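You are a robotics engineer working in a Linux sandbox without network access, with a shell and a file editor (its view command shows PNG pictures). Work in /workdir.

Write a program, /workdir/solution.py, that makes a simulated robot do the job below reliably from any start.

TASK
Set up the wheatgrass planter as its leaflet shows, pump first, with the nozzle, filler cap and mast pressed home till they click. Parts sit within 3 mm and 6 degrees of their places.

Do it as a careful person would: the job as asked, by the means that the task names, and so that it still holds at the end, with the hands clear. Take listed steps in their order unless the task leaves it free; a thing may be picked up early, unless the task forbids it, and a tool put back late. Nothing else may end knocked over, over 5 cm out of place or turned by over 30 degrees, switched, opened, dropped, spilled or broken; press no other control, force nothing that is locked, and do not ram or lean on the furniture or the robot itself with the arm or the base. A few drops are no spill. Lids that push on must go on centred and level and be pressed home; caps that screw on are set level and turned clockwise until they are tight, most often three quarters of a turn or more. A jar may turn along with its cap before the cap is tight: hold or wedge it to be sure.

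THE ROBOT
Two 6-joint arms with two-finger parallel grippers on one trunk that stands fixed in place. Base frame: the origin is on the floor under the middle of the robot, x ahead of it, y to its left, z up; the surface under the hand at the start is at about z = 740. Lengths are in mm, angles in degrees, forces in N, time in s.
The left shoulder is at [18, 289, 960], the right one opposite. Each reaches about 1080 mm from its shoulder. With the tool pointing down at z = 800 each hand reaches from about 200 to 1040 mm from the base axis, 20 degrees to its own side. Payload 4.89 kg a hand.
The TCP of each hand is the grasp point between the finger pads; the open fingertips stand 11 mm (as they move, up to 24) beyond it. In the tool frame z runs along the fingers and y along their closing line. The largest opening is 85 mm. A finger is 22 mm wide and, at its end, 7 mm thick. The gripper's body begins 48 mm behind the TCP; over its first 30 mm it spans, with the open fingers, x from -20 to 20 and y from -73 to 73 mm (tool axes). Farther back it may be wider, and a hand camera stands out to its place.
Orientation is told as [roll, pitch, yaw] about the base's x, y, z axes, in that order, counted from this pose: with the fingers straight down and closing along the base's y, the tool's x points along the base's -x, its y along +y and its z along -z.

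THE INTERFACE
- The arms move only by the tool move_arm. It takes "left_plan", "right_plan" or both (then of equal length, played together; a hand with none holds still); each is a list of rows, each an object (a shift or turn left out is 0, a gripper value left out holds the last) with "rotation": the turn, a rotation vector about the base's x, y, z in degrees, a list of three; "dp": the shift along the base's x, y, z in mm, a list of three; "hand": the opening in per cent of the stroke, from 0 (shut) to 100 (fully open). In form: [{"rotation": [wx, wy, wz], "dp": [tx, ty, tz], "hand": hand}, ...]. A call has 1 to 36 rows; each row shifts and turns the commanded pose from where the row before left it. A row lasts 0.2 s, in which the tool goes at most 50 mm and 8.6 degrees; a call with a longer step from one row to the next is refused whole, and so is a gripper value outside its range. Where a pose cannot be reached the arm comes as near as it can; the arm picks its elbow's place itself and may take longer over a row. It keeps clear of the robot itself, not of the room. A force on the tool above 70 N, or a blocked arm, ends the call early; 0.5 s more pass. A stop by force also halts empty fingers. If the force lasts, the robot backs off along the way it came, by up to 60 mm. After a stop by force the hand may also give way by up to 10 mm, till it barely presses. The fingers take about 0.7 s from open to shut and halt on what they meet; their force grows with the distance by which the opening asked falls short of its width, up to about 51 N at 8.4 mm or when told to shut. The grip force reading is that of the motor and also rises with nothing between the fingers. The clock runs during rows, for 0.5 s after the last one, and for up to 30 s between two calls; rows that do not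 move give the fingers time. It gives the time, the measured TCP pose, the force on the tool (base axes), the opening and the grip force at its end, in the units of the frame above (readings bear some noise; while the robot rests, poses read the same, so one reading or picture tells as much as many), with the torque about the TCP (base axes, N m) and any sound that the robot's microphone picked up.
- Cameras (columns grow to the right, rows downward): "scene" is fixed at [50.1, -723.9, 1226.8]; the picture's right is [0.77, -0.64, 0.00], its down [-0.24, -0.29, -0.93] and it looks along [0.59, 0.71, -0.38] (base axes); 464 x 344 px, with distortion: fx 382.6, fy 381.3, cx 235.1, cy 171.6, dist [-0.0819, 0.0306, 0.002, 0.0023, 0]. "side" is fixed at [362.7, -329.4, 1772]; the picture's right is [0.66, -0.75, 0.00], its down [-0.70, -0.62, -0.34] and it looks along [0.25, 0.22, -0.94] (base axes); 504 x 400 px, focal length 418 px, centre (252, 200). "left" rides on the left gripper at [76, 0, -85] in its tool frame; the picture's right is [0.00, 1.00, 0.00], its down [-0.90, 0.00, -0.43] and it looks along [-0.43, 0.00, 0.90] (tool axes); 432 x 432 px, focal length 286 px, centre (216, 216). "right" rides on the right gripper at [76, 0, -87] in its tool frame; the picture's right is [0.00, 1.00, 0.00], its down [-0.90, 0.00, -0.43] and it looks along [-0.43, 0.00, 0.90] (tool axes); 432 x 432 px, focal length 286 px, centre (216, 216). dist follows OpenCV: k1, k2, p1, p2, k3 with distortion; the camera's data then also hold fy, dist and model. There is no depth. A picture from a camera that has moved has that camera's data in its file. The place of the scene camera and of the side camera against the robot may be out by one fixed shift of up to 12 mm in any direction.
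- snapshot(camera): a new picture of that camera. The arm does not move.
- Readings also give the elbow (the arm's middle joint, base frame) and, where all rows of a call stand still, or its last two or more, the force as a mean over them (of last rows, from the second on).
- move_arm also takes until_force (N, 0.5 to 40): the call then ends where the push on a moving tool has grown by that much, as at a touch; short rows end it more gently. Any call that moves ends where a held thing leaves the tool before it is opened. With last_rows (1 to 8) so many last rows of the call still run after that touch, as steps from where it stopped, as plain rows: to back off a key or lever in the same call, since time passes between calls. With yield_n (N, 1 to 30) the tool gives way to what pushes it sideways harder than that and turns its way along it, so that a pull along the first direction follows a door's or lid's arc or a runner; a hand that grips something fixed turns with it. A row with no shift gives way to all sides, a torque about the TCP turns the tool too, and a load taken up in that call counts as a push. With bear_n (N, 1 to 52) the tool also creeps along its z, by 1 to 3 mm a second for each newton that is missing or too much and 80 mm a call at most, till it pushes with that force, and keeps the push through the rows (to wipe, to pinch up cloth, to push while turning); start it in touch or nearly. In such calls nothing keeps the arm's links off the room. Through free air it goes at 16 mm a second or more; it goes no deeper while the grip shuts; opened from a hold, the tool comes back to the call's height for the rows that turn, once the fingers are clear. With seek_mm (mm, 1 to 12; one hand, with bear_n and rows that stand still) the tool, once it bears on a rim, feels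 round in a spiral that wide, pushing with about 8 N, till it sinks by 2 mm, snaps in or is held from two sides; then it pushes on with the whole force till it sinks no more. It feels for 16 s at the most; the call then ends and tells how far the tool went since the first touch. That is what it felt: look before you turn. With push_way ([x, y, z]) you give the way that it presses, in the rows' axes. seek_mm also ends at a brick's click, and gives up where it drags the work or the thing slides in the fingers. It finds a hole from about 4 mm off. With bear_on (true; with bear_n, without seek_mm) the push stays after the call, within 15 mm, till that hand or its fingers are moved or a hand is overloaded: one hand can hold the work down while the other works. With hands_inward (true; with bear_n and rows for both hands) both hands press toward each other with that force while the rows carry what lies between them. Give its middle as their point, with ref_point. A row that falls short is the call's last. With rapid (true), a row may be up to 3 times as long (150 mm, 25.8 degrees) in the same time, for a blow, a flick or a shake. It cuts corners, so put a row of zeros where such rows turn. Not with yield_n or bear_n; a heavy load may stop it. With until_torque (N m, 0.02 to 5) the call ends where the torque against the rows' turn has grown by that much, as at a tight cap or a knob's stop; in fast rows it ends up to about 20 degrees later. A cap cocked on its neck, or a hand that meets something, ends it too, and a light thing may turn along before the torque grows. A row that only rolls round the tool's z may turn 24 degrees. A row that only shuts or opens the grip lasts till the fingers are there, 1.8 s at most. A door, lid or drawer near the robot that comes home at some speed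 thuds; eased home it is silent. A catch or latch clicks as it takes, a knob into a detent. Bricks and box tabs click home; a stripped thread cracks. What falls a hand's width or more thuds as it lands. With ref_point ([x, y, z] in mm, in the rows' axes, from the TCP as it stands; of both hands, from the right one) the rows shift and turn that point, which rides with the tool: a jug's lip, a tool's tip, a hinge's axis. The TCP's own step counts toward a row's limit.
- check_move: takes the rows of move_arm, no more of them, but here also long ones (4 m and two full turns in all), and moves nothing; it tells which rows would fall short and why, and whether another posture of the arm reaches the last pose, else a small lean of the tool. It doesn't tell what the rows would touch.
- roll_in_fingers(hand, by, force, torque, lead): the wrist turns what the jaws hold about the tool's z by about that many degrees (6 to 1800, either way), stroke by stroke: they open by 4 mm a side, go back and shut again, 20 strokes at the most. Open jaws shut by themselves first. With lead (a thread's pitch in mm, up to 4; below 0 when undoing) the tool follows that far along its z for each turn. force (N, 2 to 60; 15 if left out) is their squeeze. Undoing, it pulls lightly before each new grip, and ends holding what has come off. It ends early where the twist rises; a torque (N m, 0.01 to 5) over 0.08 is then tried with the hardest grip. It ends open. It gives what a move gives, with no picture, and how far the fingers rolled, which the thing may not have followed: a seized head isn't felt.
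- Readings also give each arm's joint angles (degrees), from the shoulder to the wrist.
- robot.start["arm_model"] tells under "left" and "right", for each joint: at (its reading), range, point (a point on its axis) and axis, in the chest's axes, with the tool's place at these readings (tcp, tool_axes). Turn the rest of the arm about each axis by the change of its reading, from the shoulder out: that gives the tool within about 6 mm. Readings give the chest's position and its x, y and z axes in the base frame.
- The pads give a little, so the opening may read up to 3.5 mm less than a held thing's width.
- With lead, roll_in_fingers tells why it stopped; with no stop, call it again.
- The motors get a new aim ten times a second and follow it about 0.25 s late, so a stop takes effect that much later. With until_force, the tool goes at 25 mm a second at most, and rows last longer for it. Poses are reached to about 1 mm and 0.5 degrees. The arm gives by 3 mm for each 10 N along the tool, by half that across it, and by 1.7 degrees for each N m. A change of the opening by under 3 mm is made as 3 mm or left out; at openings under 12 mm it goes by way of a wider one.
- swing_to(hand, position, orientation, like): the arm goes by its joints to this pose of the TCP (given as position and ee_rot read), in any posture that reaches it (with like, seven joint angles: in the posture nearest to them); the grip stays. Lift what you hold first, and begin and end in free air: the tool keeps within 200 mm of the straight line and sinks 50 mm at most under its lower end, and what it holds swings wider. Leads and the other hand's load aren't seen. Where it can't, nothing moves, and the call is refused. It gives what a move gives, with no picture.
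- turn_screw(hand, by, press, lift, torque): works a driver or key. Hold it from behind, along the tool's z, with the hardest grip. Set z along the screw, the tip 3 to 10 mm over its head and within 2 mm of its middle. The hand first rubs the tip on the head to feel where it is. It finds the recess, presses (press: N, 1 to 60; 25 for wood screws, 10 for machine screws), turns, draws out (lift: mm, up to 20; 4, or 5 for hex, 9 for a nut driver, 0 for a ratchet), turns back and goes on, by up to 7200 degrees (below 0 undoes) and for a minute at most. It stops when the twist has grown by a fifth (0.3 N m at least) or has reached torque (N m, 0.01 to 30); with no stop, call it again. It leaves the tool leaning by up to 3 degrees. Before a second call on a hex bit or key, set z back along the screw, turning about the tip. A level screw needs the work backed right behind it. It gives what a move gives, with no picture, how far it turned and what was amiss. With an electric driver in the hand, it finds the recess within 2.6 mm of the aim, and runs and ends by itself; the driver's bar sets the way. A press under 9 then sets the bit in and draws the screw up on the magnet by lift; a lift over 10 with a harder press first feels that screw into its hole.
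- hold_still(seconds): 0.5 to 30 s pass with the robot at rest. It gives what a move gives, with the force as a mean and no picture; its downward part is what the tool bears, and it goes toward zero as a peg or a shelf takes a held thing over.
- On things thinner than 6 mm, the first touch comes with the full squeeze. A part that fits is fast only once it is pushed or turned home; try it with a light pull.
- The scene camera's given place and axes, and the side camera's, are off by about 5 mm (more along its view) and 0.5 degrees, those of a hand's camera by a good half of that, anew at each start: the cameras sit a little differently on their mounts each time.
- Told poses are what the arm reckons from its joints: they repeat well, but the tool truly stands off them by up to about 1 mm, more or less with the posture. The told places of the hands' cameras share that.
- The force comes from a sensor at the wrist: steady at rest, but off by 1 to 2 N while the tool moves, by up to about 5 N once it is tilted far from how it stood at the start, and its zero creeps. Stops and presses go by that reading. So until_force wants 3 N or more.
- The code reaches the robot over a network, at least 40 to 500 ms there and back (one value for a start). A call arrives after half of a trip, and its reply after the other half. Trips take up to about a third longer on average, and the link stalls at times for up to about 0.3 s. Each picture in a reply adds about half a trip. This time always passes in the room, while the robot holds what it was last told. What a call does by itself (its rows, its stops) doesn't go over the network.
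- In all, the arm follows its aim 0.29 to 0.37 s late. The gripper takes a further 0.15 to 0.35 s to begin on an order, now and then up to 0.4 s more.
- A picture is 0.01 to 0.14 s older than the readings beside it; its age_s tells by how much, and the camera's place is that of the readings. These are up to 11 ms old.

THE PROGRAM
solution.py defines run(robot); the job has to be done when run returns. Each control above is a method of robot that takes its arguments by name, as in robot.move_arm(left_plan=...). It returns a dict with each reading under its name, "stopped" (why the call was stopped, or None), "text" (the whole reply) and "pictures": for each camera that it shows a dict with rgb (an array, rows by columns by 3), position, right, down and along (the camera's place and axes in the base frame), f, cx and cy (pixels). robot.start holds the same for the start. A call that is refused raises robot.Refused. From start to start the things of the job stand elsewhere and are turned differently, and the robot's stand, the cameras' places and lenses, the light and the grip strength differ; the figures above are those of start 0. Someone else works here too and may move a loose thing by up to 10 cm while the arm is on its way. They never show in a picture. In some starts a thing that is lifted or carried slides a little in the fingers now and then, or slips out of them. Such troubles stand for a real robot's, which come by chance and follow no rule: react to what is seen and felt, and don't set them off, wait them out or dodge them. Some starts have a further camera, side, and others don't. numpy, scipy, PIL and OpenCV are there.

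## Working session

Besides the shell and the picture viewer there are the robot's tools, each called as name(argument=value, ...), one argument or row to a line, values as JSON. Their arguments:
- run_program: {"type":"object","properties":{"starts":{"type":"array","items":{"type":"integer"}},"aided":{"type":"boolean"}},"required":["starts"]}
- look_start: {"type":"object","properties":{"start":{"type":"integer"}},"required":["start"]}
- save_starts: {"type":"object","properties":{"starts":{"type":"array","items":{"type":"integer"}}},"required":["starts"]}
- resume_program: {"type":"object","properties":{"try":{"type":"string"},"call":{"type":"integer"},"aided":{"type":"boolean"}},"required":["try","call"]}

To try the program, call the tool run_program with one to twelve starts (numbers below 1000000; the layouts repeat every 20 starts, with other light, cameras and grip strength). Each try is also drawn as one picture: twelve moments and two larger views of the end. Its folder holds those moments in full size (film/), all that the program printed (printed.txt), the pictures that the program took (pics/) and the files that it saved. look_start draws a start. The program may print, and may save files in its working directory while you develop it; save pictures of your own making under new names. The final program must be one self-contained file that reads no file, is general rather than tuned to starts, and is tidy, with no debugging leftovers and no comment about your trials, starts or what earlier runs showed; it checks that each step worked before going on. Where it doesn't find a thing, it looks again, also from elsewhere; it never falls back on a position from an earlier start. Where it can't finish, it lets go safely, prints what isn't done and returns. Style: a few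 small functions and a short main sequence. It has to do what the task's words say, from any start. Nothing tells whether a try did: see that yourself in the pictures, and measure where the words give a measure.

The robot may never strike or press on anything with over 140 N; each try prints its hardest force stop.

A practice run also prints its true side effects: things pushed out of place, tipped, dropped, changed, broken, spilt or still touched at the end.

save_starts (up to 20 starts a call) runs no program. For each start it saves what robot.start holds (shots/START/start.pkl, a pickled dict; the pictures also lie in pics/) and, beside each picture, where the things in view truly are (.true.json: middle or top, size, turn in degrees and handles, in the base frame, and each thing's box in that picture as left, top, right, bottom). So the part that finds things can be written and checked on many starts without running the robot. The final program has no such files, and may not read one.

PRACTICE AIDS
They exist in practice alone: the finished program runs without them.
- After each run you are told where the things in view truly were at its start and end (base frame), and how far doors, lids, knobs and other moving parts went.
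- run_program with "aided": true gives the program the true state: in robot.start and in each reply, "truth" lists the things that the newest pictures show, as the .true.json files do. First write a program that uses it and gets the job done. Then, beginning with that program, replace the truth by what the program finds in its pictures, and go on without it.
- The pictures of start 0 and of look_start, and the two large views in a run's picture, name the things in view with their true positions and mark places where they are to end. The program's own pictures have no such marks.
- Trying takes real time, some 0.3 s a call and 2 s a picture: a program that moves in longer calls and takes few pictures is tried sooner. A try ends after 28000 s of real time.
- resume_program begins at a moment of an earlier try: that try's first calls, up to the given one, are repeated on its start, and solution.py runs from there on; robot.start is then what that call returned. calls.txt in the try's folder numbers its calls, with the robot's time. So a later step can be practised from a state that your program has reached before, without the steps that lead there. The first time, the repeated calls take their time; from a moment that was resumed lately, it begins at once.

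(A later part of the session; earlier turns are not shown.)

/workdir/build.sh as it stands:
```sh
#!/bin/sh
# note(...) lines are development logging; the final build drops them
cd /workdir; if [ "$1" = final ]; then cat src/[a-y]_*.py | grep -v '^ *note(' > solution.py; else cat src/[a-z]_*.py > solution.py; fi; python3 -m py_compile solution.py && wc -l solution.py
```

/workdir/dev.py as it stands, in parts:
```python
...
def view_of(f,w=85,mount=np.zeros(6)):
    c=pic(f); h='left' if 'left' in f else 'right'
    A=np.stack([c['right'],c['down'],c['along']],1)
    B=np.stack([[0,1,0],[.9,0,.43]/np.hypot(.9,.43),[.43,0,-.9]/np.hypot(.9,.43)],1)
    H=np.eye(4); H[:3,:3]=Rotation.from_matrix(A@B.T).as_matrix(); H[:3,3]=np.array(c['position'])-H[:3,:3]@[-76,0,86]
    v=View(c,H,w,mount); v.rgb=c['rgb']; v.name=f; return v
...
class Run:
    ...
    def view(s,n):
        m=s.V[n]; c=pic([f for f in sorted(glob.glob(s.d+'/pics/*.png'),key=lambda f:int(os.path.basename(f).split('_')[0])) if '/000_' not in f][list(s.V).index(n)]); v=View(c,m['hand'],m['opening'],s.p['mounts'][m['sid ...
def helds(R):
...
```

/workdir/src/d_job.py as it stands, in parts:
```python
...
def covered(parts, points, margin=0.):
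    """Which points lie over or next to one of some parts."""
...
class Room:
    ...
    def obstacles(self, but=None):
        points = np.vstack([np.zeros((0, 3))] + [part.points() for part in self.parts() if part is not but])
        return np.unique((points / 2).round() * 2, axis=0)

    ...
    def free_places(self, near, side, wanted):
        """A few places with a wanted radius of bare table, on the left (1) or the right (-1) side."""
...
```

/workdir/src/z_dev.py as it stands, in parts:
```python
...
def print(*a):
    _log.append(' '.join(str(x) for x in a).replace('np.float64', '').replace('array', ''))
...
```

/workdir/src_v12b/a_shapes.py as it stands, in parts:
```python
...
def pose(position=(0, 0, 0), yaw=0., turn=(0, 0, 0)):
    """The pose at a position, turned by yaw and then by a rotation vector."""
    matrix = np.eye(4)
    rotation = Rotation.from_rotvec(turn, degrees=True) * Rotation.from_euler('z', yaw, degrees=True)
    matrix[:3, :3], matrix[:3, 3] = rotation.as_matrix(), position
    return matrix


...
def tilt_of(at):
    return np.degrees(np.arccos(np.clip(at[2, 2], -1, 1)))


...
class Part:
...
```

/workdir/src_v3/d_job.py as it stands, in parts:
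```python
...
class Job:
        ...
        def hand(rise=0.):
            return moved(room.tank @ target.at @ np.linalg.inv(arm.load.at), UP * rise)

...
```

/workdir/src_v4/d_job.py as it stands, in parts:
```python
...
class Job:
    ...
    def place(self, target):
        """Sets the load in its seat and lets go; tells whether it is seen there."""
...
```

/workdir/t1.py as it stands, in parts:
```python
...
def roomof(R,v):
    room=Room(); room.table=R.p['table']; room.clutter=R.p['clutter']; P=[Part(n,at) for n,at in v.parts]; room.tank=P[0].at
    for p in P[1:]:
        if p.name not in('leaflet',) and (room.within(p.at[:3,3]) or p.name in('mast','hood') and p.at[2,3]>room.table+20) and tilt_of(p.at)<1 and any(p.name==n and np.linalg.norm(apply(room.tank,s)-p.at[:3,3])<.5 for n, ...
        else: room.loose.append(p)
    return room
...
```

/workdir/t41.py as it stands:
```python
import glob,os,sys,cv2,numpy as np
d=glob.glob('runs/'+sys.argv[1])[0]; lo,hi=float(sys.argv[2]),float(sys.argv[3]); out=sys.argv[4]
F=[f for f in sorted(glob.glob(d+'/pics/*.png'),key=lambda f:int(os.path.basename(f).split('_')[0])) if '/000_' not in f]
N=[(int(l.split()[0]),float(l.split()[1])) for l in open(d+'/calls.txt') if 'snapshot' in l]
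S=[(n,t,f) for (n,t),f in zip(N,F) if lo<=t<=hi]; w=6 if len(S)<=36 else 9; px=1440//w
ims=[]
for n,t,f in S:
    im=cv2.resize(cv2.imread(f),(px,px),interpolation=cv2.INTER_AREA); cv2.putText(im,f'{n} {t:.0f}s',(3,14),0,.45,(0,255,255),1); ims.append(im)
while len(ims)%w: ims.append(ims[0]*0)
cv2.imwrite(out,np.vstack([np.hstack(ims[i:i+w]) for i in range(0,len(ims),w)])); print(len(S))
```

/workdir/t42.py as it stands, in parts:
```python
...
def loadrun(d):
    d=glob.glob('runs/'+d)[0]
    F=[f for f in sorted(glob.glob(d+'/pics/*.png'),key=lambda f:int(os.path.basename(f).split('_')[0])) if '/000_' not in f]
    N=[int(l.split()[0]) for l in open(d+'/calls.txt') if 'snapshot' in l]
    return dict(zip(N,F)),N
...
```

```bash
cd /workdir && grep -v "\[pic" runs/042_start87/log.txt | cut -c1-150 | head -50; cat > t43.py <<'EOF'
from t1 import *
# hood and deck set-aside options with and without the new term, in the rooms of logged runs
for r in ('041_start87','041_start5','034_start50','034_start62','034_start66'):
    R=Run(r); 
    for name,n,at in [h for h in helds(R) if h[0] in ('hood','deck','mast','pump')]:
        v=R.view(n); room=roomof(R,v); obstacles=room.obstacles(); t=time.time()
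        side=1 if R.V[n]['side']=='left' else -1
        c=[min(covered([Part(name,place@pose(yaw=y))],np.vstack([obstacles,room.clutter]),12).sum()/4,12) for place in room.free_places(v.hand,side,130) for y in range(0,360,30)]
        print(r,name,len(c),'free',sum(x==0 for x in c),'min',min(c,default=None),'%.1f s'%(time.time()-t))
EOF
python t43.py
```

```text
gauge [736.1  97.7 734.1] 0.67 0.99 0.97 0.99 0.01
gauge [727.8 126.5 739.9] 0.60 0.97 0.94 0.98 1.00
gauge [728.3 127.1 739.9] 0.56 0.98 0.94 0.99
table 739.9 [ 5.   1.2  4.2  0.1 -0.2  0.7] [-3.2 -0.5 -5.   0.3 -0.1  0.1]
tank 0.92
leaflet 0.93
mast in foot 0.60
hood 0.89
pot 0.97 0.92 0.91 0.89
pod 1.00 1.00 0.92 0.90
dome 0.94 0.93 0.90 0.86
float 0.95
cap 0.95
nozzle 0.99
pump 0.94
pump (-24, 0, 5)
  plan 0.62 lean 0
  pump close 1.03 [0.3 0. ] 0 
  HELD [[1.0, 0.002, 0.003, 0.159], [-0.002, 1.0, 0.002, -0.061], [-0.003, -0.002, 1.0, -35.187], [0.0, 0.0, 0.0, 1.0]]
  held 0.74 0.81 1.2
  planter 1.00 [0.3 0. ] 0.1
  touch True [-0.3 -0.2  5. ]
  press [-0.3 -0.2 -0.3]
  planter 0.92 [-0.1  0.3] -0.0
  seated 0.70 [-1.  -0.6]
nozzle (-24, 0, 33)
  plan 0.22 lean 0
  nozzle close 1.0 [ 0.9 -0.5] 0 
  HELD [[-0.165, -0.986, -0.007, 0.539], [0.986, -0.165, 0.002, -0.054], [-0.003, -0.007, 1.0, -29.179], [0.0, 0.0, 0.0, 1.0]]
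  held 0.67 0.66 -0.1
  centred 0.61 [ 0.   0.5 -0.1]
  planter 1.00 [0.1 0.1] 0.0
  touch True [-0.4  0.1  6.6]
    [95 heard snap; stopped None]
  push True [ 0.8  0.8 -5.7]
  planter 0.91 [ 0.2 -0.3] 0.2
deck (0, 0, 62)
  plan 0.06 lean 0
  deck close 0.85 [-1.1 -1.2] 0 
  HELD [[1.0, 0.003, -0.0, 31.293], [-0.003, 1.0, -0.002, -0.024], [-0.0, 0.002, 1.0, -33.983], [0.0, 0.0, 0.0, 1.0]]
  held 0.86 0.85 0.0
  planter 0.98 [-0.7 -0.1] -0.1
  touch True [ 0.3 -0.7  0.4]
  planter 0.82 [-0.4 -1.1] 0.0
  seated 0.76 [ 0.  -0.6]
pot (14, -96, 40)
  plan 0.12 lean 0
  pot close 0.9 [ 0.3 -0.2] 0 
  HELD [[0.503, 0.864, 0.003, -0.485], [-0.864, 0.503, 0.002, -0.101], [-0.0, -0.004, 1.0, -58.381], [0.0, 0.0, 0.0, 1.0]]
  held 0.59 0.59 0.6
041_start87 pump 60 free 60 min 0.0 0.0 s
041_start87 deck 60 free 2 min 0.0 0.0 s
041_start87 mast 60 free 60 min 0.0 0.0 s
041_start87 hood 60 free 48 min 0.0 0.0 s
041_start5 pump 60 free 60 min 0.0 0.0 s
041_start5 deck 60 free 4 min 0.0 0.0 s
041_start5 mast 60 free 60 min 0.0 0.0 s
041_start5 hood 60 free 56 min 0.0 0.0 s
041_start5 hood 60 free 56 min 0.0 0.0 s
034_start50 pump 60 free 60 min 0.0 0.0 s
034_start50 deck 60 free 2 min 0.0 0.0 s
034_start50 mast 60 free 60 min 0.0 0.0 s
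034_start50 hood 60 free 54 min 0.0 0.0 s
034_start62 pump 60 free 60 min 0.0 0.0 s
034_start62 deck 60 free 14 min 0.0 0.0 s
034_start62 mast 60 free 60 min 0.0 0.0 s
034_start62 hood 60 free 55 min 0.0 0.0 s
034_start66 pump 60 free 60 min 0.0 0.0 s
034_start66 deck 60 free 10 min 0.0 0.0 s
034_start66 mast 60 free 60 min 0.0 0.0 s
034_start66 hood 60 free 57 min 0.0 0.0 s
```

```bash
cd /workdir && ./build.sh final && cp -r src src_v13 && cp solution.py final_v13.py && md5sum solution.py && grep -n "^PATIENCE\|note(\|open(\|truth" solution.py; awk 'length>120' solution.py | wc -l; python -m pyflakes solution.py 2>&1 | head; diff final_v12.py solution.py
```

```text
1568 solution.py
11955d7f8dca16f48d98d09625654af0  solution.py
661:PATIENCE = 3000     # seconds after which the job is given up
0
python3.13: No module named pyflakes
1100,1101c1100,1101
<     def feel_table(self, deck):
<         """Measures the table's height by a light touch on the deck's handle."""
---
>     def feel_deck(self, deck):
>         """The deck's pose, with its height measured by a light touch on its handle."""
1104,1105c1104
<         if arm.lower(24, 4):
<             self.room.table = deck[2, 3] + arm.at[2, 3] - top[2, 3]
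---
>         rise = arm.at[2, 3] - top[2, 3] if arm.lower(24, 4) else 0
1106a1106
>         return moved(deck, UP * rise)
1108,1110c1108,1110
<     def survey(self, again=False):
<         """Calibrates both cameras on the deck and finds all things."""
<         room, views, deck = self.room, [], None
---
>     def gauge(self, again):
>         """Calibrates both cameras on the deck; gives its pose and pictures of the table, or None if it is moved."""
>         views, deck = [], None
1115c1115
<                 hits = search('deck', stances('deck', room.table), TABLE, sweep)
---
>                 hits = search('deck', stances('deck', self.room.table), TABLE, sweep)
1121,1124c1121,1126
<                 deck = calibrate(sweep + close, deck, 10)[1]
<                 self.feel_table(deck)
<                 deck[2, 3] = room.table
<             arm.mount, deck = calibrate(sweep + close, deck, 0)
---
>                 deck = self.feel_deck(calibrate(sweep + close, deck, 10)[1])
>                 close.append(self.look_at(deck[:3, 3], 300))
>             mount, deck = calibrate(sweep + close, deck, 0)
>             if min(score(DECK, deck, [view]) for view in close[3:]) < .7:
>                 return None
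>             arm.mount = mount
1126,1127c1128,1137
<         room.loose = [Part('deck', deck)]
<         room.stock(views)
---
>         return deck, views
> 
>     def survey(self, again):
>         """Finds all things, once the deck has lain still for the calibration."""
>         gauged = self.gauge(again) or self.gauge(again)
>         if not gauged:
>             raise Trouble('the cameras cannot be calibrated')
>         deck, views = gauged
>         self.room.table, self.room.loose = deck[2, 3], [Part('deck', deck)]
>         self.room.stock(views)
1325a1336
>                             + min(covered([part], np.vstack([obstacles, room.clutter]), 12).sum() / 4, 12)
1505a1517
>             print(f'Setback: {drop}.')
```

run_program(
  starts=[80,81,82,83,84,85,86,88,90,96,97,99],
)

```text
start 80: the program ran to its end; ended at 794 s after 336 calls; force stops 0; side effects: none; picture: runs/043_start80/film.png
truly, at the start (base frame, mm): black water pump middle [916.0, -300.0, 759.0], turned 27.0 degrees; teal planter deck middle [785.0, 3.0, 755.0], turned -89.0 degrees; black net pot middle [468.0, 34.0, 761.0], turned 0.0 degrees; brown seed pod middle [779.0, -173.0, 764.0], turned -129.0 degrees; clear dome middle [474.0, -30.0, 757.0], turned -103.0 degrees; black net pot middle [445.0, -251.0, 761.0], turned 84.0 degrees; brown seed pod middle [453.0, -172.0, 764.0], turned 107.0 degrees; clear dome middle [611.0, 272.0, 757.0], turned -12.0 degrees; black net pot middle [537.0, -279.0, 761.0], turned -142.0 degrees; brown seed pod middle [634.0, -190.0, 764.0], turned 69.0 degrees; clear dome middle [462.0, 144.0, 757.0], turned 100.0 degrees; black net pot middle [736.0, -244.0, 761.0], turned 17.0 degrees; brown seed pod middle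 [740.0, -310.0, 764.0], turned -84.0 degrees; clear dome middle [565.0, 199.0, 757.0], turned -98.0 degrees; red level float middle [677.0, -279.0, 767.0], turned -80.0 degrees; white lamp hood middle [794.0, 298.0, 750.0], turned -180.0 degrees
truly, at the end (base frame, mm): black water pump middle [602.0, 1.0, 764.0], turned 90.0 degrees; teal planter deck middle [626.0, 1.0, 817.0], turned -90.0 degrees; black net pot middle [640.0, 97.0, 801.0], turned 69.0 degrees; brown seed pod middle [640.0, 33.0, 807.0], turned -131.0 degrees; clear dome middle [639.0, -95.0, 830.0], turned -103.0 degrees; black net pot middle [640.0, -31.0, 801.0], turned 83.0 degrees; brown seed pod middle [640.0, 97.0, 807.0], turned 107.0 degrees; clear dome middle [640.0, 96.0, 830.0], turned -137.0 degrees; black net pot middle [639.0, -95.0, 801.0], turned -143.0 degrees; brown seed pod middle [640.0, -32.0, 807.0], turned 159.0 degrees; clear dome middle [640.0, -32.0, 830.0], turned 130.0 degrees; black net pot middle [639.0, 33.0, 801.0], turned -42.0 degrees; brown seed pod middle [639.0, -95.0, 807.0], turned -84.0 degrees; clear dome middle [639.0, 32.0, 830.0], turned -63.0 degrees; red level float middle [594.0, -62.0, 799.0], turned -80.0 degrees; white lamp hood middle [661.0, 0.0, 920.0], turned -91.0 degrees
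The planter is set up.

start 81: the program ran to its end; ended at 1066 s after 445 calls; force stops 0; side effects: none; picture: runs/043_start81/film.png
truly, at the start (base frame, mm): black water pump middle [838.0, -164.0, 759.0], turned -122.0 degrees; teal planter deck middle [791.0, 48.0, 755.0], turned -96.0 degrees; black net pot middle [467.0, -3.0, 761.0], turned -3.0 degrees; brown seed pod middle [855.0, -240.0, 764.0], turned -101.0 degrees; clear dome middle [365.0, 220.0, 757.0], turned -108.0 degrees; black net pot middle [382.0, -26.0, 761.0], turned 130.0 degrees; brown seed pod middle [658.0, -186.0, 764.0], turned 69.0 degrees; clear dome middle [453.0, 86.0, 757.0], turned 86.0 degrees; black net pot middle [392.0, -263.0, 761.0], turned -45.0 degrees; brown seed pod middle [657.0, -273.0, 764.0], turned -47.0 degrees; clear dome middle [597.0, 283.0, 757.0], turned -65.0 degrees; black net pot middle [537.0, -248.0, 761.0], turned -44.0 degrees; brown seed pod middle [438.0, -169.0, 764.0], turned -90.0 degrees; clear dome middle [820.0, 237.0, 757.0], turned 111.0 degrees; red level float middle [581.0, -173.0, 767.0], turned 53.0 degrees; white lamp hood middle [870.0, 350.0, 750.0], turned -180.0 degrees
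truly, at the end (base frame, mm): black water pump middle [601.0, 51.0, 764.0], turned -90.0 degrees; teal planter deck middle [626.0, 51.0, 817.0], turned -90.0 degrees; black net pot middle [640.0, 82.0, 801.0], turned -23.0 degrees; brown seed pod middle [640.0, 18.0, 807.0], turned -120.0 degrees; clear dome middle [638.0, 18.0, 830.0], turned -135.0 degrees; black net pot middle [639.0, 18.0, 801.0], turned 60.0 degrees; brown seed pod middle [640.0, 81.0, 807.0], turned 65.0 degrees; clear dome middle [640.0, -47.0, 830.0], turned 85.0 degrees; black net pot middle [640.0, 146.0, 801.0], turned 135.0 degrees; brown seed pod middle [639.0, -46.0, 807.0], turned 23.0 degrees; clear dome middle [639.0, 145.0, 830.0], turned -5.0 degrees; black net pot middle [640.0, -46.0, 801.0], turned -5.0 degrees; brown seed pod middle [640.0, 147.0, 807.0], turned -90.0 degrees; clear dome middle [639.0, 81.0, 830.0], turned 50.0 degrees; red level float middle [594.0, -14.0, 799.0], turned 45.0 degrees; white lamp hood middle [661.0, 50.0, 920.0], turned -90.0 degrees
Setback: the pot slipped out of the fingers.
Setback: the cap slipped out of the fingers.
The planter is set up.

start 82: the program ran to its end; ended at 800 s after 344 calls; force stops 0; side effects: none; picture: runs/043_start82/film.png
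truly, at the start (base frame, mm): black water pump middle [720.0, -199.0, 759.0], turned -148.0 degrees; teal planter deck middle [789.0, -19.0, 755.0], turned -91.0 degrees; black net pot middle [505.0, -150.0, 761.0], turned -74.0 degrees; brown seed pod middle [808.0, -199.0, 764.0], turned -28.0 degrees; clear dome middle [683.0, 309.0, 757.0], turned -46.0 degrees; black net pot middle [585.0, -207.0, 761.0], turned -92.0 degrees; brown seed pod middle [454.0, -212.0, 764.0], turned 112.0 degrees; clear dome middle [705.0, 201.0, 757.0], turned -99.0 degrees; black net pot middle [503.0, 35.0, 761.0], turned 166.0 degrees; brown seed pod middle [647.0, -215.0, 764.0], turned -130.0 degrees; clear dome middle [622.0, 216.0, 757.0], turned -67.0 degrees; black net pot middle [462.0, -42.0, 761.0], turned 88.0 degrees; brown seed pod middle [401.0, -193.0, 764.0], turned 6.0 degrees; clear dome middle [534.0, 253.0, 757.0], turned 24.0 degrees; red level float middle [573.0, -279.0, 767.0], turned -60.0 degrees; white lamp hood middle [870.0, 315.0, 750.0], turned 164.0 degrees
truly, at the end (base frame, mm): black water pump middle [602.0, 1.0, 764.0], turned 90.0 degrees; teal planter deck middle [626.0, -1.0, 817.0], turned -90.0 degrees; black net pot middle [639.0, -33.0, 801.0], turned 105.0 degrees; brown seed pod middle [639.0, 32.0, 807.0], turned -28.0 degrees; clear dome middle [639.0, 96.0, 830.0], turned -92.0 degrees; black net pot middle [641.0, -97.0, 801.0], turned -132.0 degrees; brown seed pod middle [639.0, -33.0, 807.0], turned -18.0 degrees; clear dome middle [640.0, -97.0, 830.0], turned -108.0 degrees; black net pot middle [640.0, 96.0, 801.0], turned 77.0 degrees; brown seed pod middle [640.0, -97.0, 807.0], turned 151.0 degrees; clear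 dome middle [638.0, -32.0, 830.0], turned 9.0 degrees; black net pot middle [640.0, 31.0, 801.0], turned 68.0 degrees; brown seed pod middle [640.0, 96.0, 807.0], turned -64.0 degrees; clear dome middle [640.0, 31.0, 830.0], turned 99.0 degrees; red level float middle [595.0, -65.0, 799.0], turned 0.0 degrees; white lamp hood middle [661.0, 0.0, 920.0], turned -90.0 degrees
Setback: the deck slipped out of the fingers.
The planter is set up.

start 83: the program ran to its end; ended at 963 s after 410 calls; force stops 0; side effects: none; picture: runs/043_start83/film.png
truly, at the start (base frame, mm): black water pump middle [894.0, -188.0, 759.0], turned -82.0 degrees; teal planter deck middle [796.0, 75.0, 755.0], turned -95.0 degrees; black net pot middle [482.0, -113.0, 761.0], turned 103.0 degrees; brown seed pod middle [558.0, -185.0, 764.0], turned 12.0 degrees; clear dome middle [404.0, 217.0, 757.0], turned 5.0 degrees; black net pot middle [427.0, 10.0, 761.0], turned 165.0 degrees; brown seed pod middle [526.0, 39.0, 764.0], turned 146.0 degrees; clear dome middle [449.0, 414.0, 757.0], turned 162.0 degrees; black net pot middle [754.0, -122.0, 761.0], turned 116.0 degrees; brown seed pod middle [528.0, -47.0, 764.0], turned 146.0 degrees; clear dome middle [470.0, 246.0, 757.0], turned 20.0 degrees; black net pot middle [648.0, -175.0, 761.0], turned 169.0 degrees; brown seed pod middle [843.0, -138.0, 764.0], turned 147.0 degrees; clear dome middle [549.0, 343.0, 757.0], turned 28.0 degrees; red level float middle [571.0, -130.0, 767.0], turned 143.0 degrees; white lamp hood middle [805.0, 396.0, 750.0], turned 180.0 degrees
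truly, at the end (base frame, mm): black water pump middle [602.0, 100.0, 764.0], turned -90.0 degrees; teal planter deck middle [626.0, 101.0, 817.0], turned -90.0 degrees; black net pot middle [641.0, 198.0, 801.0], turned 103.0 degrees; brown seed pod middle [638.0, 5.0, 807.0], turned -47.0 degrees; clear dome middle [639.0, 5.0, 830.0], turned 5.0 degrees; black net pot middle [639.0, 133.0, 801.0], turned 166.0 degrees; brown seed pod middle [640.0, 198.0, 807.0], turned 146.0 degrees; clear dome middle [641.0, 198.0, 830.0], turned 117.0 degrees; black net pot middle [640.0, 70.0, 801.0], turned 116.0 degrees; brown seed pod middle [639.0, 133.0, 807.0], turned 136.0 degrees; clear dome middle [639.0, 69.0, 830.0], turned 48.0 degrees; black net pot middle [639.0, 5.0, 801.0], turned 170.0 degrees; brown seed pod middle [640.0, 69.0, 807.0], turned 147.0 degrees; clear dome middle [639.0, 132.0, 830.0], turned 28.0 degrees; red level float middle [595.0, 38.0, 799.0], turned 143.0 degrees; white lamp hood middle [661.0, 100.0, 920.0], turned -90.0 degrees
Setback: the deck slipped out of the fingers.
Setback: the pot slipped out of the fingers.
Setback: the dome slipped out of the fingers.
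The planter is set up.

start 84: the program ran to its end; ended at 697 s after 324 calls; force stops 0; side effects: none; picture: runs/043_start84/film.png
truly, at the start (base frame, mm): black water pump middle [572.0, -144.0, 759.0], turned -13.0 degrees; teal planter deck middle [737.0, 38.0, 755.0], turned -91.0 degrees; black net pot middle [498.0, -172.0, 761.0], turned 15.0 degrees; brown seed pod middle [494.0, -260.0, 764.0], turned 144.0 degrees; clear dome middle [356.0, 241.0, 757.0], turned -148.0 degrees; black net pot middle [584.0, -223.0, 761.0], turned 31.0 degrees; brown seed pod middle [570.0, -290.0, 764.0], turned 60.0 degrees; clear dome middle [595.0, 325.0, 757.0], turned -12.0 degrees; black net pot middle [867.0, -282.0, 761.0], turned -7.0 degrees; brown seed pod middle [739.0, -176.0, 764.0], turned -24.0 degrees; clear dome middle [446.0, 61.0, 757.0], turned 0.0 degrees; black net pot middle [307.0, -81.0, 761.0], turned -154.0 degrees; brown seed pod middle [629.0, -134.0, 764.0], turned -99.0 degrees; clear dome middle [576.0, 239.0, 757.0], turned -172.0 degrees; red level float middle [749.0, -309.0, 767.0], turned -3.0 degrees; white lamp hood middle [870.0, 375.0, 750.0], turned -147.0 degrees
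truly, at the end (base frame, mm): black water pump middle [552.0, 50.0, 764.0], turned -90.0 degrees; teal planter deck middle [575.0, 50.0, 817.0], turned -90.0 degrees; black net pot middle [590.0, 82.0, 801.0], turned -5.0 degrees; brown seed pod middle [589.0, 19.0, 807.0], turned -168.0 degrees; clear dome middle [590.0, 82.0, 830.0], turned 167.0 degrees; black net pot middle [589.0, 18.0, 801.0], turned 101.0 degrees; brown seed pod middle [589.0, -46.0, 807.0], turned 158.0 degrees; clear dome middle [590.0, 146.0, 830.0], turned -48.0 degrees; black net pot middle [589.0, -47.0, 801.0], turned 43.0 degrees; brown seed pod middle [590.0, 82.0, 807.0], turned -24.0 degrees; clear dome middle [589.0, -46.0, 830.0], turned -1.0 degrees; black net pot middle [590.0, 146.0, 801.0], turned -152.0 degrees; brown seed pod middle [590.0, 146.0, 807.0], turned -19.0 degrees; clear dome middle [589.0, 18.0, 830.0], turned -52.0 degrees; red level float middle [543.0, -15.0, 799.0], turned 79.0 degrees; white lamp hood middle [611.0, 50.0, 920.0], turned -90.0 degrees
The planter is set up.

start 85: the program ran to its end; ended at 783 s after 348 calls; force stops 0; side effects: none; picture: runs/043_start85/film.png
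truly, at the start (base frame, mm): black water pump middle [788.0, -97.0, 759.0], turned 125.0 degrees; teal planter deck middle [782.0, 84.0, 755.0], turned -90.0 degrees; black net pot middle [753.0, -185.0, 761.0], turned 176.0 degrees; brown seed pod middle [514.0, 92.0, 764.0], turned 53.0 degrees; clear dome middle [560.0, 365.0, 757.0], turned -48.0 degrees; black net pot middle [574.0, -102.0, 761.0], turned -107.0 degrees; brown seed pod middle [375.0, 60.0, 764.0], turned -48.0 degrees; clear dome middle [428.0, 125.0, 757.0], turned 126.0 degrees; black net pot middle [823.0, -166.0, 761.0], turned -106.0 degrees; brown seed pod middle [636.0, -92.0, 764.0], turned -102.0 degrees; clear dome middle [462.0, 378.0, 757.0], turned 124.0 degrees; black net pot middle [402.0, -128.0, 761.0], turned 68.0 degrees; brown seed pod middle [841.0, -271.0, 764.0], turned 118.0 degrees; clear dome middle [510.0, 176.0, 757.0], turned 145.0 degrees; red level float middle [682.0, -174.0, 767.0], turned -162.0 degrees; white lamp hood middle [821.0, 396.0, 750.0], turned -174.0 degrees
truly, at the end (base frame, mm): black water pump middle [602.0, 101.0, 764.0], turned 90.0 degrees; teal planter deck middle [626.0, 100.0, 817.0], turned -90.0 degrees; black net pot middle [640.0, 4.0, 801.0], turned 126.0 degrees; brown seed pod middle [640.0, 196.0, 807.0], turned 52.0 degrees; clear dome middle [640.0, 131.0, 830.0], turned -3.0 degrees; black net pot middle [640.0, 196.0, 801.0], turned -158.0 degrees; brown seed pod middle [641.0, 132.0, 807.0], turned -47.0 degrees; clear dome middle [639.0, 3.0, 830.0], turned 126.0 degrees; black net pot middle [640.0, 67.0, 801.0], turned 114.0 degrees; brown seed pod middle [640.0, 67.0, 807.0], turned -11.0 degrees; clear dome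 middle [640.0, 195.0, 830.0], turned -11.0 degrees; black net pot middle [640.0, 132.0, 801.0], turned 72.0 degrees; brown seed pod middle [639.0, 4.0, 807.0], turned -132.0 degrees; clear dome middle [639.0, 67.0, 830.0], turned 101.0 degrees; red level float middle [595.0, 35.0, 799.0], turned -162.0 degrees; white lamp hood middle [661.0, 100.0, 920.0], turned -90.0 degrees
The planter is set up.

start 86: the program ran to its end; ended at 813 s after 324 calls; force stops 0; side effects: none; picture: runs/043_start86/film.png
truly, at the start (base frame, mm): black water pump middle [500.0, -143.0, 759.0], turned -35.0 degrees; teal planter deck middle [734.0, 77.0, 755.0], turned -91.0 degrees; black net pot middle [435.0, 54.0, 761.0], turned -70.0 degrees; brown seed pod middle [470.0, -11.0, 764.0], turned -15.0 degrees; clear dome middle [544.0, 268.0, 757.0], turned 45.0 degrees; black net pot middle [846.0, -324.0, 761.0], turned 94.0 degrees; brown seed pod middle [635.0, -303.0, 764.0], turned 95.0 degrees; clear dome middle [415.0, 259.0, 757.0], turned 78.0 degrees; black net pot middle [668.0, -158.0, 761.0], turned 104.0 degrees; brown seed pod middle [833.0, -240.0, 764.0], turned 98.0 degrees; clear dome middle [417.0, 334.0, 757.0], turned 46.0 degrees; black net pot middle [722.0, -255.0, 761.0], turned -134.0 degrees; brown seed pod middle [608.0, -256.0, 764.0], turned 79.0 degrees; clear dome middle [446.0, 121.0, 757.0], turned 3.0 degrees; red level float middle [563.0, -208.0, 767.0], turned 162.0 degrees; white lamp hood middle [872.0, 350.0, 750.0], turned -3.0 degrees
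truly, at the end (base frame, mm): black water pump middle [552.0, 50.0, 764.0], turned -90.0 degrees; teal planter deck middle [576.0, 49.0, 817.0], turned -90.0 degrees; black net pot middle [590.0, 145.0, 801.0], turned -110.0 degrees; brown seed pod middle [589.0, 145.0, 807.0], turned -14.0 degrees; clear dome middle [590.0, 82.0, 830.0], turned 39.0 degrees; black net pot middle [589.0, -48.0, 801.0], turned -125.0 degrees; brown seed pod middle [589.0, -47.0, 807.0], turned -174.0 degrees; clear dome middle [590.0, 16.0, 830.0], turned -27.0 degrees; black net pot middle [590.0, 81.0, 801.0], turned 113.0 degrees; brown seed pod middle [590.0, 81.0, 807.0], turned 99.0 degrees; clear dome middle [589.0, 145.0, 830.0], turned -89.0 degrees; black net pot middle [589.0, 17.0, 801.0], turned -135.0 degrees; brown seed pod middle [589.0, 18.0, 807.0], turned 137.0 degrees; clear dome middle [589.0, -47.0, 830.0], turned 2.0 degrees; red level float middle [544.0, -15.0, 799.0], turned 172.0 degrees; white lamp hood middle [611.0, 50.0, 920.0], turned -90.0 degrees
The planter is set up.

start 88: the program ran to its end; ended at 805 s after 336 calls; force stops 0; side effects: none; picture: runs/043_start88/film.png
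truly, at the start (base frame, mm): black water pump middle [446.0, -208.0, 759.0], turned 22.0 degrees; teal planter deck middle [733.0, 7.0, 755.0], turned -92.0 degrees; black net pot middle [670.0, -185.0, 761.0], turned -80.0 degrees; brown seed pod middle [460.0, -137.0, 764.0], turned -80.0 degrees; clear dome middle [520.0, 193.0, 757.0], turned 134.0 degrees; black net pot middle [808.0, -355.0, 761.0], turned 26.0 degrees; brown seed pod middle [784.0, -196.0, 764.0], turned -109.0 degrees; clear dome middle [488.0, 300.0, 757.0], turned 18.0 degrees; black net pot middle [474.0, -277.0, 761.0], turned -102.0 degrees; brown seed pod middle [468.0, -359.0, 764.0], turned 16.0 degrees; clear dome middle [367.0, 221.0, 757.0], turned 162.0 degrees; black net pot middle [658.0, -341.0, 761.0], turned 9.0 degrees; brown seed pod middle [537.0, -182.0, 764.0], turned -32.0 degrees; clear dome middle [418.0, -8.0, 757.0], turned -71.0 degrees; red level float middle [779.0, -285.0, 767.0], turned 12.0 degrees; white lamp hood middle [825.0, 284.0, 750.0], turned 179.0 degrees
truly, at the end (base frame, mm): black water pump middle [551.0, 1.0, 764.0], turned 90.0 degrees; teal planter deck middle [576.0, -1.0, 817.0], turned -90.0 degrees; black net pot middle [591.0, 96.0, 801.0], turned -71.0 degrees; brown seed pod middle [591.0, 97.0, 807.0], turned -80.0 degrees; clear dome middle [590.0, -32.0, 830.0], turned -111.0 degrees; black net pot middle [590.0, -96.0, 801.0], turned -55.0 degrees; brown seed pod middle [590.0, -33.0, 807.0], turned -108.0 degrees; clear dome middle [591.0, 97.0, 830.0], turned -27.0 degrees; black net pot middle [590.0, 31.0, 801.0], turned -2.0 degrees; brown seed pod middle [589.0, -96.0, 807.0], turned 85.0 degrees; clear dome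 middle [591.0, 31.0, 830.0], turned -167.0 degrees; black net pot middle [590.0, -33.0, 801.0], turned 121.0 degrees; brown seed pod middle [590.0, 32.0, 807.0], turned 58.0 degrees; clear dome middle [590.0, -96.0, 830.0], turned -72.0 degrees; red level float middle [544.0, -64.0, 799.0], turned 43.0 degrees; white lamp hood middle [611.0, 1.0, 920.0], turned -90.0 degrees
The planter is set up.

start 90: the program ran to its end; ended at 746 s after 340 calls; force stops 0; side effects: none; picture: runs/043_start90/film.png
truly, at the start (base frame, mm): black water pump middle [639.0, -109.0, 759.0], turned -38.0 degrees; teal planter deck middle [790.0, 150.0, 755.0], turned -90.0 degrees; black net pot middle [407.0, 106.0, 761.0], turned -52.0 degrees; brown seed pod middle [482.0, 152.0, 764.0], turned -164.0 degrees; clear dome middle [817.0, 329.0, 757.0], turned -165.0 degrees; black net pot middle [502.0, 35.0, 761.0], turned -163.0 degrees; brown seed pod middle [766.0, -32.0, 764.0], turned -83.0 degrees; clear dome middle [572.0, 397.0, 757.0], turned -174.0 degrees; black net pot middle [433.0, -152.0, 761.0], turned -100.0 degrees; brown seed pod middle [704.0, -26.0, 764.0], turned 65.0 degrees; clear dome middle [564.0, 328.0, 757.0], turned -88.0 degrees; black net pot middle [733.0, -167.0, 761.0], turned -118.0 degrees; brown seed pod middle [552.0, -136.0, 764.0], turned -80.0 degrees; clear dome middle [454.0, 370.0, 757.0], turned -18.0 degrees; red level float middle [648.0, -54.0, 767.0], turned -146.0 degrees; white lamp hood middle [870.0, 436.0, 750.0], turned -176.0 degrees
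truly, at the end (base frame, mm): black water pump middle [602.0, 151.0, 764.0], turned 90.0 degrees; teal planter deck middle [626.0, 149.0, 817.0], turned -90.0 degrees; black net pot middle [639.0, 245.0, 801.0], turned -144.0 degrees; brown seed pod middle [639.0, 246.0, 807.0], turned 136.0 degrees; clear dome middle [639.0, 117.0, 830.0], turned -150.0 degrees; black net pot middle [639.0, 181.0, 801.0], turned 107.0 degrees; brown seed pod middle [639.0, 117.0, 807.0], turned -82.0 degrees; clear dome middle [638.0, 245.0, 830.0], turned 141.0 degrees; black net pot middle [640.0, 117.0, 801.0], turned 165.0 degrees; brown seed pod middle [638.0, 181.0, 807.0], turned 84.0 degrees; clear dome middle [639.0, 52.0, 830.0], turned -15.0 degrees; black net pot middle [640.0, 52.0, 801.0], turned -28.0 degrees; brown seed pod middle [640.0, 53.0, 807.0], turned -150.0 degrees; clear dome middle [638.0, 181.0, 830.0], turned -47.0 degrees; red level float middle [595.0, 85.0, 799.0], turned 143.0 degrees; white lamp hood middle [661.0, 150.0, 920.0], turned -90.0 degrees
The planter is set up.

start 96: the program ran to its end; ended at 770 s after 335 calls; force stops 0; side effects: none; picture: runs/043_start96/film.png
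truly, at the start (base frame, mm): black water pump middle [807.0, -278.0, 759.0], turned 51.0 degrees; teal planter deck middle [745.0, 57.0, 755.0], turned -87.0 degrees; black net pot middle [434.0, 78.0, 761.0], turned 109.0 degrees; brown seed pod middle [553.0, -128.0, 764.0], turned -84.0 degrees; clear dome middle [514.0, 238.0, 757.0], turned -143.0 degrees; black net pot middle [500.0, -284.0, 761.0], turned 60.0 degrees; brown seed pod middle [732.0, -221.0, 764.0], turned -98.0 degrees; clear dome middle [522.0, 327.0, 757.0], turned -141.0 degrees; black net pot middle [429.0, -136.0, 761.0], turned 177.0 degrees; brown seed pod middle [512.0, -198.0, 764.0], turned -40.0 degrees; clear dome middle [373.0, 213.0, 757.0], turned 163.0 degrees; black net pot middle [410.0, -11.0, 761.0], turned 101.0 degrees; brown seed pod middle [689.0, -343.0, 764.0], turned -2.0 degrees; clear dome middle [596.0, 253.0, 757.0], turned -177.0 degrees; red level float middle [620.0, -170.0, 767.0], turned 47.0 degrees; white lamp hood middle [760.0, 339.0, 750.0], turned -180.0 degrees
truly, at the end (base frame, mm): black water pump middle [552.0, 50.0, 764.0], turned 90.0 degrees; teal planter deck middle [576.0, 50.0, 817.0], turned -90.0 degrees; black net pot middle [590.0, 145.0, 801.0], turned 16.0 degrees; brown seed pod middle [590.0, 145.0, 807.0], turned 5.0 degrees; clear dome middle [589.0, 18.0, 830.0], turned -139.0 degrees; black net pot middle [589.0, -46.0, 801.0], turned 140.0 degrees; brown seed pod middle [590.0, 18.0, 807.0], turned -149.0 degrees; clear dome middle [589.0, 145.0, 830.0], turned 83.0 degrees; black net pot middle [590.0, 17.0, 801.0], turned 176.0 degrees; brown seed pod middle [589.0, 81.0, 807.0], turned -111.0 degrees; clear dome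 middle [589.0, -46.0, 830.0], turned 163.0 degrees; black net pot middle [589.0, 81.0, 801.0], turned 100.0 degrees; brown seed pod middle [589.0, -46.0, 807.0], turned -30.0 degrees; clear dome middle [589.0, 82.0, 830.0], turned -132.0 degrees; red level float middle [545.0, -14.0, 799.0], turned -4.0 degrees; white lamp hood middle [611.0, 50.0, 920.0], turned -90.0 degrees
The planter is set up.

start 97: the program ran to its end; ended at 1070 s after 423 calls; force stops 1, the hardest at 70 N; side effects: none; picture: runs/043_start97/film.png
truly, at the start (base frame, mm): black water pump middle [722.0, -171.0, 759.0], turned 73.0 degrees; teal planter deck middle [734.0, 66.0, 755.0], turned -92.0 degrees; black net pot middle [431.0, 215.0, 761.0], turned -2.0 degrees; brown seed pod middle [696.0, -226.0, 764.0], turned 101.0 degrees; clear dome middle [486.0, 293.0, 757.0], turned -89.0 degrees; black net pot middle [559.0, -298.0, 761.0], turned 173.0 degrees; brown seed pod middle [455.0, -188.0, 764.0], turned -8.0 degrees; clear dome middle [440.0, 61.0, 757.0], turned -104.0 degrees; black net pot middle [720.0, -320.0, 761.0], turned 157.0 degrees; brown seed pod middle [781.0, -158.0, 764.0], turned -71.0 degrees; clear dome middle [571.0, 297.0, 757.0], turned -113.0 degrees; black net pot middle [440.0, -97.0, 761.0], turned 14.0 degrees; brown seed pod middle [443.0, -30.0, 764.0], turned 82.0 degrees; clear dome middle [336.0, 339.0, 757.0], turned 162.0 degrees; red level float middle [381.0, -335.0, 767.0], turned -165.0 degrees; white lamp hood middle [763.0, 345.0, 750.0], turned -180.0 degrees
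truly, at the end (base frame, mm): black water pump middle [552.0, 51.0, 764.0], turned 90.0 degrees; teal planter deck middle [576.0, 50.0, 817.0], turned -90.0 degrees; black net pot middle [590.0, 146.0, 801.0], turned -3.0 degrees; brown seed pod middle [589.0, -46.0, 807.0], turned 90.0 degrees; clear dome middle [589.0, 17.0, 830.0], turned -109.0 degrees; black net pot middle [590.0, 18.0, 801.0], turned -107.0 degrees; brown seed pod middle [589.0, 18.0, 807.0], turned -9.0 degrees; clear dome middle [589.0, -47.0, 830.0], turned -102.0 degrees; black net pot middle [589.0, -47.0, 801.0], turned -117.0 degrees; brown seed pod middle [590.0, 81.0, 807.0], turned 137.0 degrees; clear dome middle [589.0, 80.0, 830.0], turned -99.0 degrees; black net pot middle [590.0, 81.0, 801.0], turned -36.0 degrees; brown seed pod middle [589.0, 146.0, 807.0], turned 81.0 degrees; clear dome middle [590.0, 147.0, 830.0], turned 86.0 degrees; red level float middle [545.0, -14.0, 799.0], turned -169.0 degrees; white lamp hood middle [611.0, 50.0, 920.0], turned -89.0 degrees
Setback: the pump slipped out of the fingers.
Setback: the pump slipped out of the fingers.
The planter is set up.

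start 99: the program ran to its end; ended at 772 s after 343 calls; force stops 0; side effects: none; picture: runs/043_start99/film.png
truly, at the start (base frame, mm): black water pump middle [881.0, -207.0, 759.0], turned 36.0 degrees; teal planter deck middle [727.0, 49.0, 755.0], turned -89.0 degrees; black net pot middle [566.0, -146.0, 761.0], turned -98.0 degrees; brown seed pod middle [693.0, -269.0, 764.0], turned 23.0 degrees; clear dome middle [457.0, 172.0, 757.0], turned 179.0 degrees; black net pot middle [505.0, -246.0, 761.0], turned -57.0 degrees; brown seed pod middle [650.0, -155.0, 764.0], turned -94.0 degrees; clear dome middle [521.0, 307.0, 757.0], turned 172.0 degrees; black net pot middle [412.0, -67.0, 761.0], turned 117.0 degrees; brown seed pod middle [475.0, -112.0, 764.0], turned -102.0 degrees; clear dome middle [371.0, 259.0, 757.0], turned 136.0 degrees; black net pot middle [601.0, -229.0, 761.0], turned -131.0 degrees; brown seed pod middle [698.0, -162.0, 764.0], turned 150.0 degrees; clear dome middle [602.0, 362.0, 757.0], turned 49.0 degrees; red level float middle [765.0, -187.0, 767.0], turned 110.0 degrees; white lamp hood middle [755.0, 346.0, 750.0], turned 180.0 degrees
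truly, at the end (base frame, mm): black water pump middle [551.0, 51.0, 764.0], turned -90.0 degrees; teal planter deck middle [576.0, 51.0, 817.0], turned -90.0 degrees; black net pot middle [589.0, 82.0, 801.0], turned -175.0 degrees; brown seed pod middle [589.0, -45.0, 807.0], turned 24.0 degrees; clear dome middle [589.0, -46.0, 830.0], turned 179.0 degrees; black net pot middle [590.0, -46.0, 801.0], turned -57.0 degrees; brown seed pod middle [588.0, 82.0, 807.0], turned -172.0 degrees; clear dome middle [589.0, 83.0, 830.0], turned 126.0 degrees; black net pot middle [590.0, 147.0, 801.0], turned 117.0 degrees; brown seed pod middle [590.0, 146.0, 807.0], turned -113.0 degrees; clear dome middle [590.0, 19.0, 830.0], turned -179.0 degrees; black net pot middle [590.0, 19.0, 801.0], turned -131.0 degrees; brown seed pod middle [590.0, 19.0, 807.0], turned 160.0 degrees; clear dome middle [589.0, 146.0, 830.0], turned 5.0 degrees; red level float middle [544.0, -14.0, 799.0], turned 110.0 degrees; white lamp hood middle [611.0, 50.0, 920.0], turned -91.0 degrees
The planter is set up.
```

```bash
cd /workdir && cat > t44.py <<'EOF'
from t42 import *
rows=[];noz=[]
for s in (80,81,82,83,84,85,86,88,90,96,97,99):
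    M,N=loadrun(f'043_start{s}')
    # last review picture (hand pitched, before the hood) and last picture with the nozzle in the open tank
    rev=[n for n in N[20:] if abs(tilt_of(view_of(M[n]).hand)-20)<1 and view_of(M[n]).hand[2,3]>880][-1]
    im=cv2.imread(M[rev])[40:300,40:400]; cv2.putText(im,str(s),(5,20),0,.7,(0,255,255),2); rows.append(im)
    best=None
    for n in N[19:]:
        v=view_of(M[n]); rgb=v.rgb.astype(int); blue=(rgb[...,2]>rgb[...,0]*1.8+15)&(rgb[...,2]>rgb[...,1]*1.35)
        if tilt_of(v.hand)<3 and abs(v.hand[2,3]-930)<4 and 540<v.hand[0,3]<615 and blue[110:220,190:245].sum()>150: best=n
    im=cv2.resize(cv2.imread(M[best])[100:230,126:306],(360,260),interpolation=cv2.INTER_CUBIC) if best else im*0; cv2.putText(im,f'{s} call {best}',(5,20),0,.7,(0,255,255),2); noz.append(im)
cv2.imwrite('v/a.png',np.vstack([np.hstack(rows[i:i+4]) for i in range(0,12,4)]))
cv2.imwrite('v/b.png',np.vstack([np.hstack(noz[i:i+4]) for i in range(0,12,4)]))
EOF
python t44.py; python t41.py 043_start97 110 470 v/c.png; cut -c1-200 runs/043_start97/calls.txt | grep -v "s move_arm$\|s snapshot$\|check_move$"; awk '{printf "%s:%s%s ", $1,$2,($4=="snapshot"?"*":($4=="check_move"?"c":""))}' runs/043_start97/calls.txt | cut -c400-1900
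```

```text
24
8 50:138.1 51:147.3 52:149.8 53:151.4 54:152.8 55:156.6 56:156.8* 57:159.3 58:159.5* 59:167.1 60:167.3* 61:169.2 62:172.2 63:174.6 64:176.5 65:180.9 66:181.1* 67:183.3 68:183.5* 69:189.9 70:197.9 71:198.1* 72:200.5 73:203.0 74:205.2 75:237.8 76:240.9 77:241.2* 78:243.6 79:243.8* 80:249.1 81:257.3 82:257.5* 83:259.8 84:262.2 85:264.4 86:297.9 87:300.1 88:301.5 89:302.9 90:306.5 91:306.7* 92:308.9 93:309.1* 94:312.0c 95:320.8 96:322.0 97:329.9 98:330.2* 99:332.5 100:335.1 101:336.7 102:338.9c 103:347.5 104:349.8 105:351.2 106:352.6 107:360.7 108:362.5 109:362.7* 110:365.1 111:365.4* 112:372.4 113:372.6* 114:374.5 115:377.3 116:379.9 117:385.9 118:386.2* 119:388.8 120:390.9 121:392.3 122:394.2 123:394.4* 124:399.0 125:405.1 126:405.3* 127:406.6 128:408.9 129:410.4 130:415.5 131:415.7* 132:418.1 133:420.0 134:421.6 135:423.2 136:424.8 137:426.1 138:427.9 139:429.7 140:430.8 141:431.0* 142:432.5 143:436.7 144:443.0 145:443.2* 146:444.6 147:447.0 148:448.6 149:452.9 150:453.1* 151:455.3 152:457.5 153:459.0 154:460.6 155:460.8* 156:463.1 157:466.8 158:471.9 159:481.6 160:481.8* 161:483.1 162:485.0 163:486.6 164:492.5 165:492.8* 166:494.5 167:497.8 168:499.6 169:501.2 170:501.4* 171:507.4 172:512.7 173:513.0* 174:514.3 175:516.2 176:517.6 177:523.3 178:523.5* 179:525.3 180:528.6 181:530.0 182:531.6 183:531.9* 184:536.8 185:542.0 186:542.2* 187:543.5 188:545.3 189:546.9 190:551.9 191:552.1* 192:553.9 193:557.2 194:559.0 195:560.6 196:560.9* 197:563.3 198:567.7 199:570.4 200:580.1 201:5
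```

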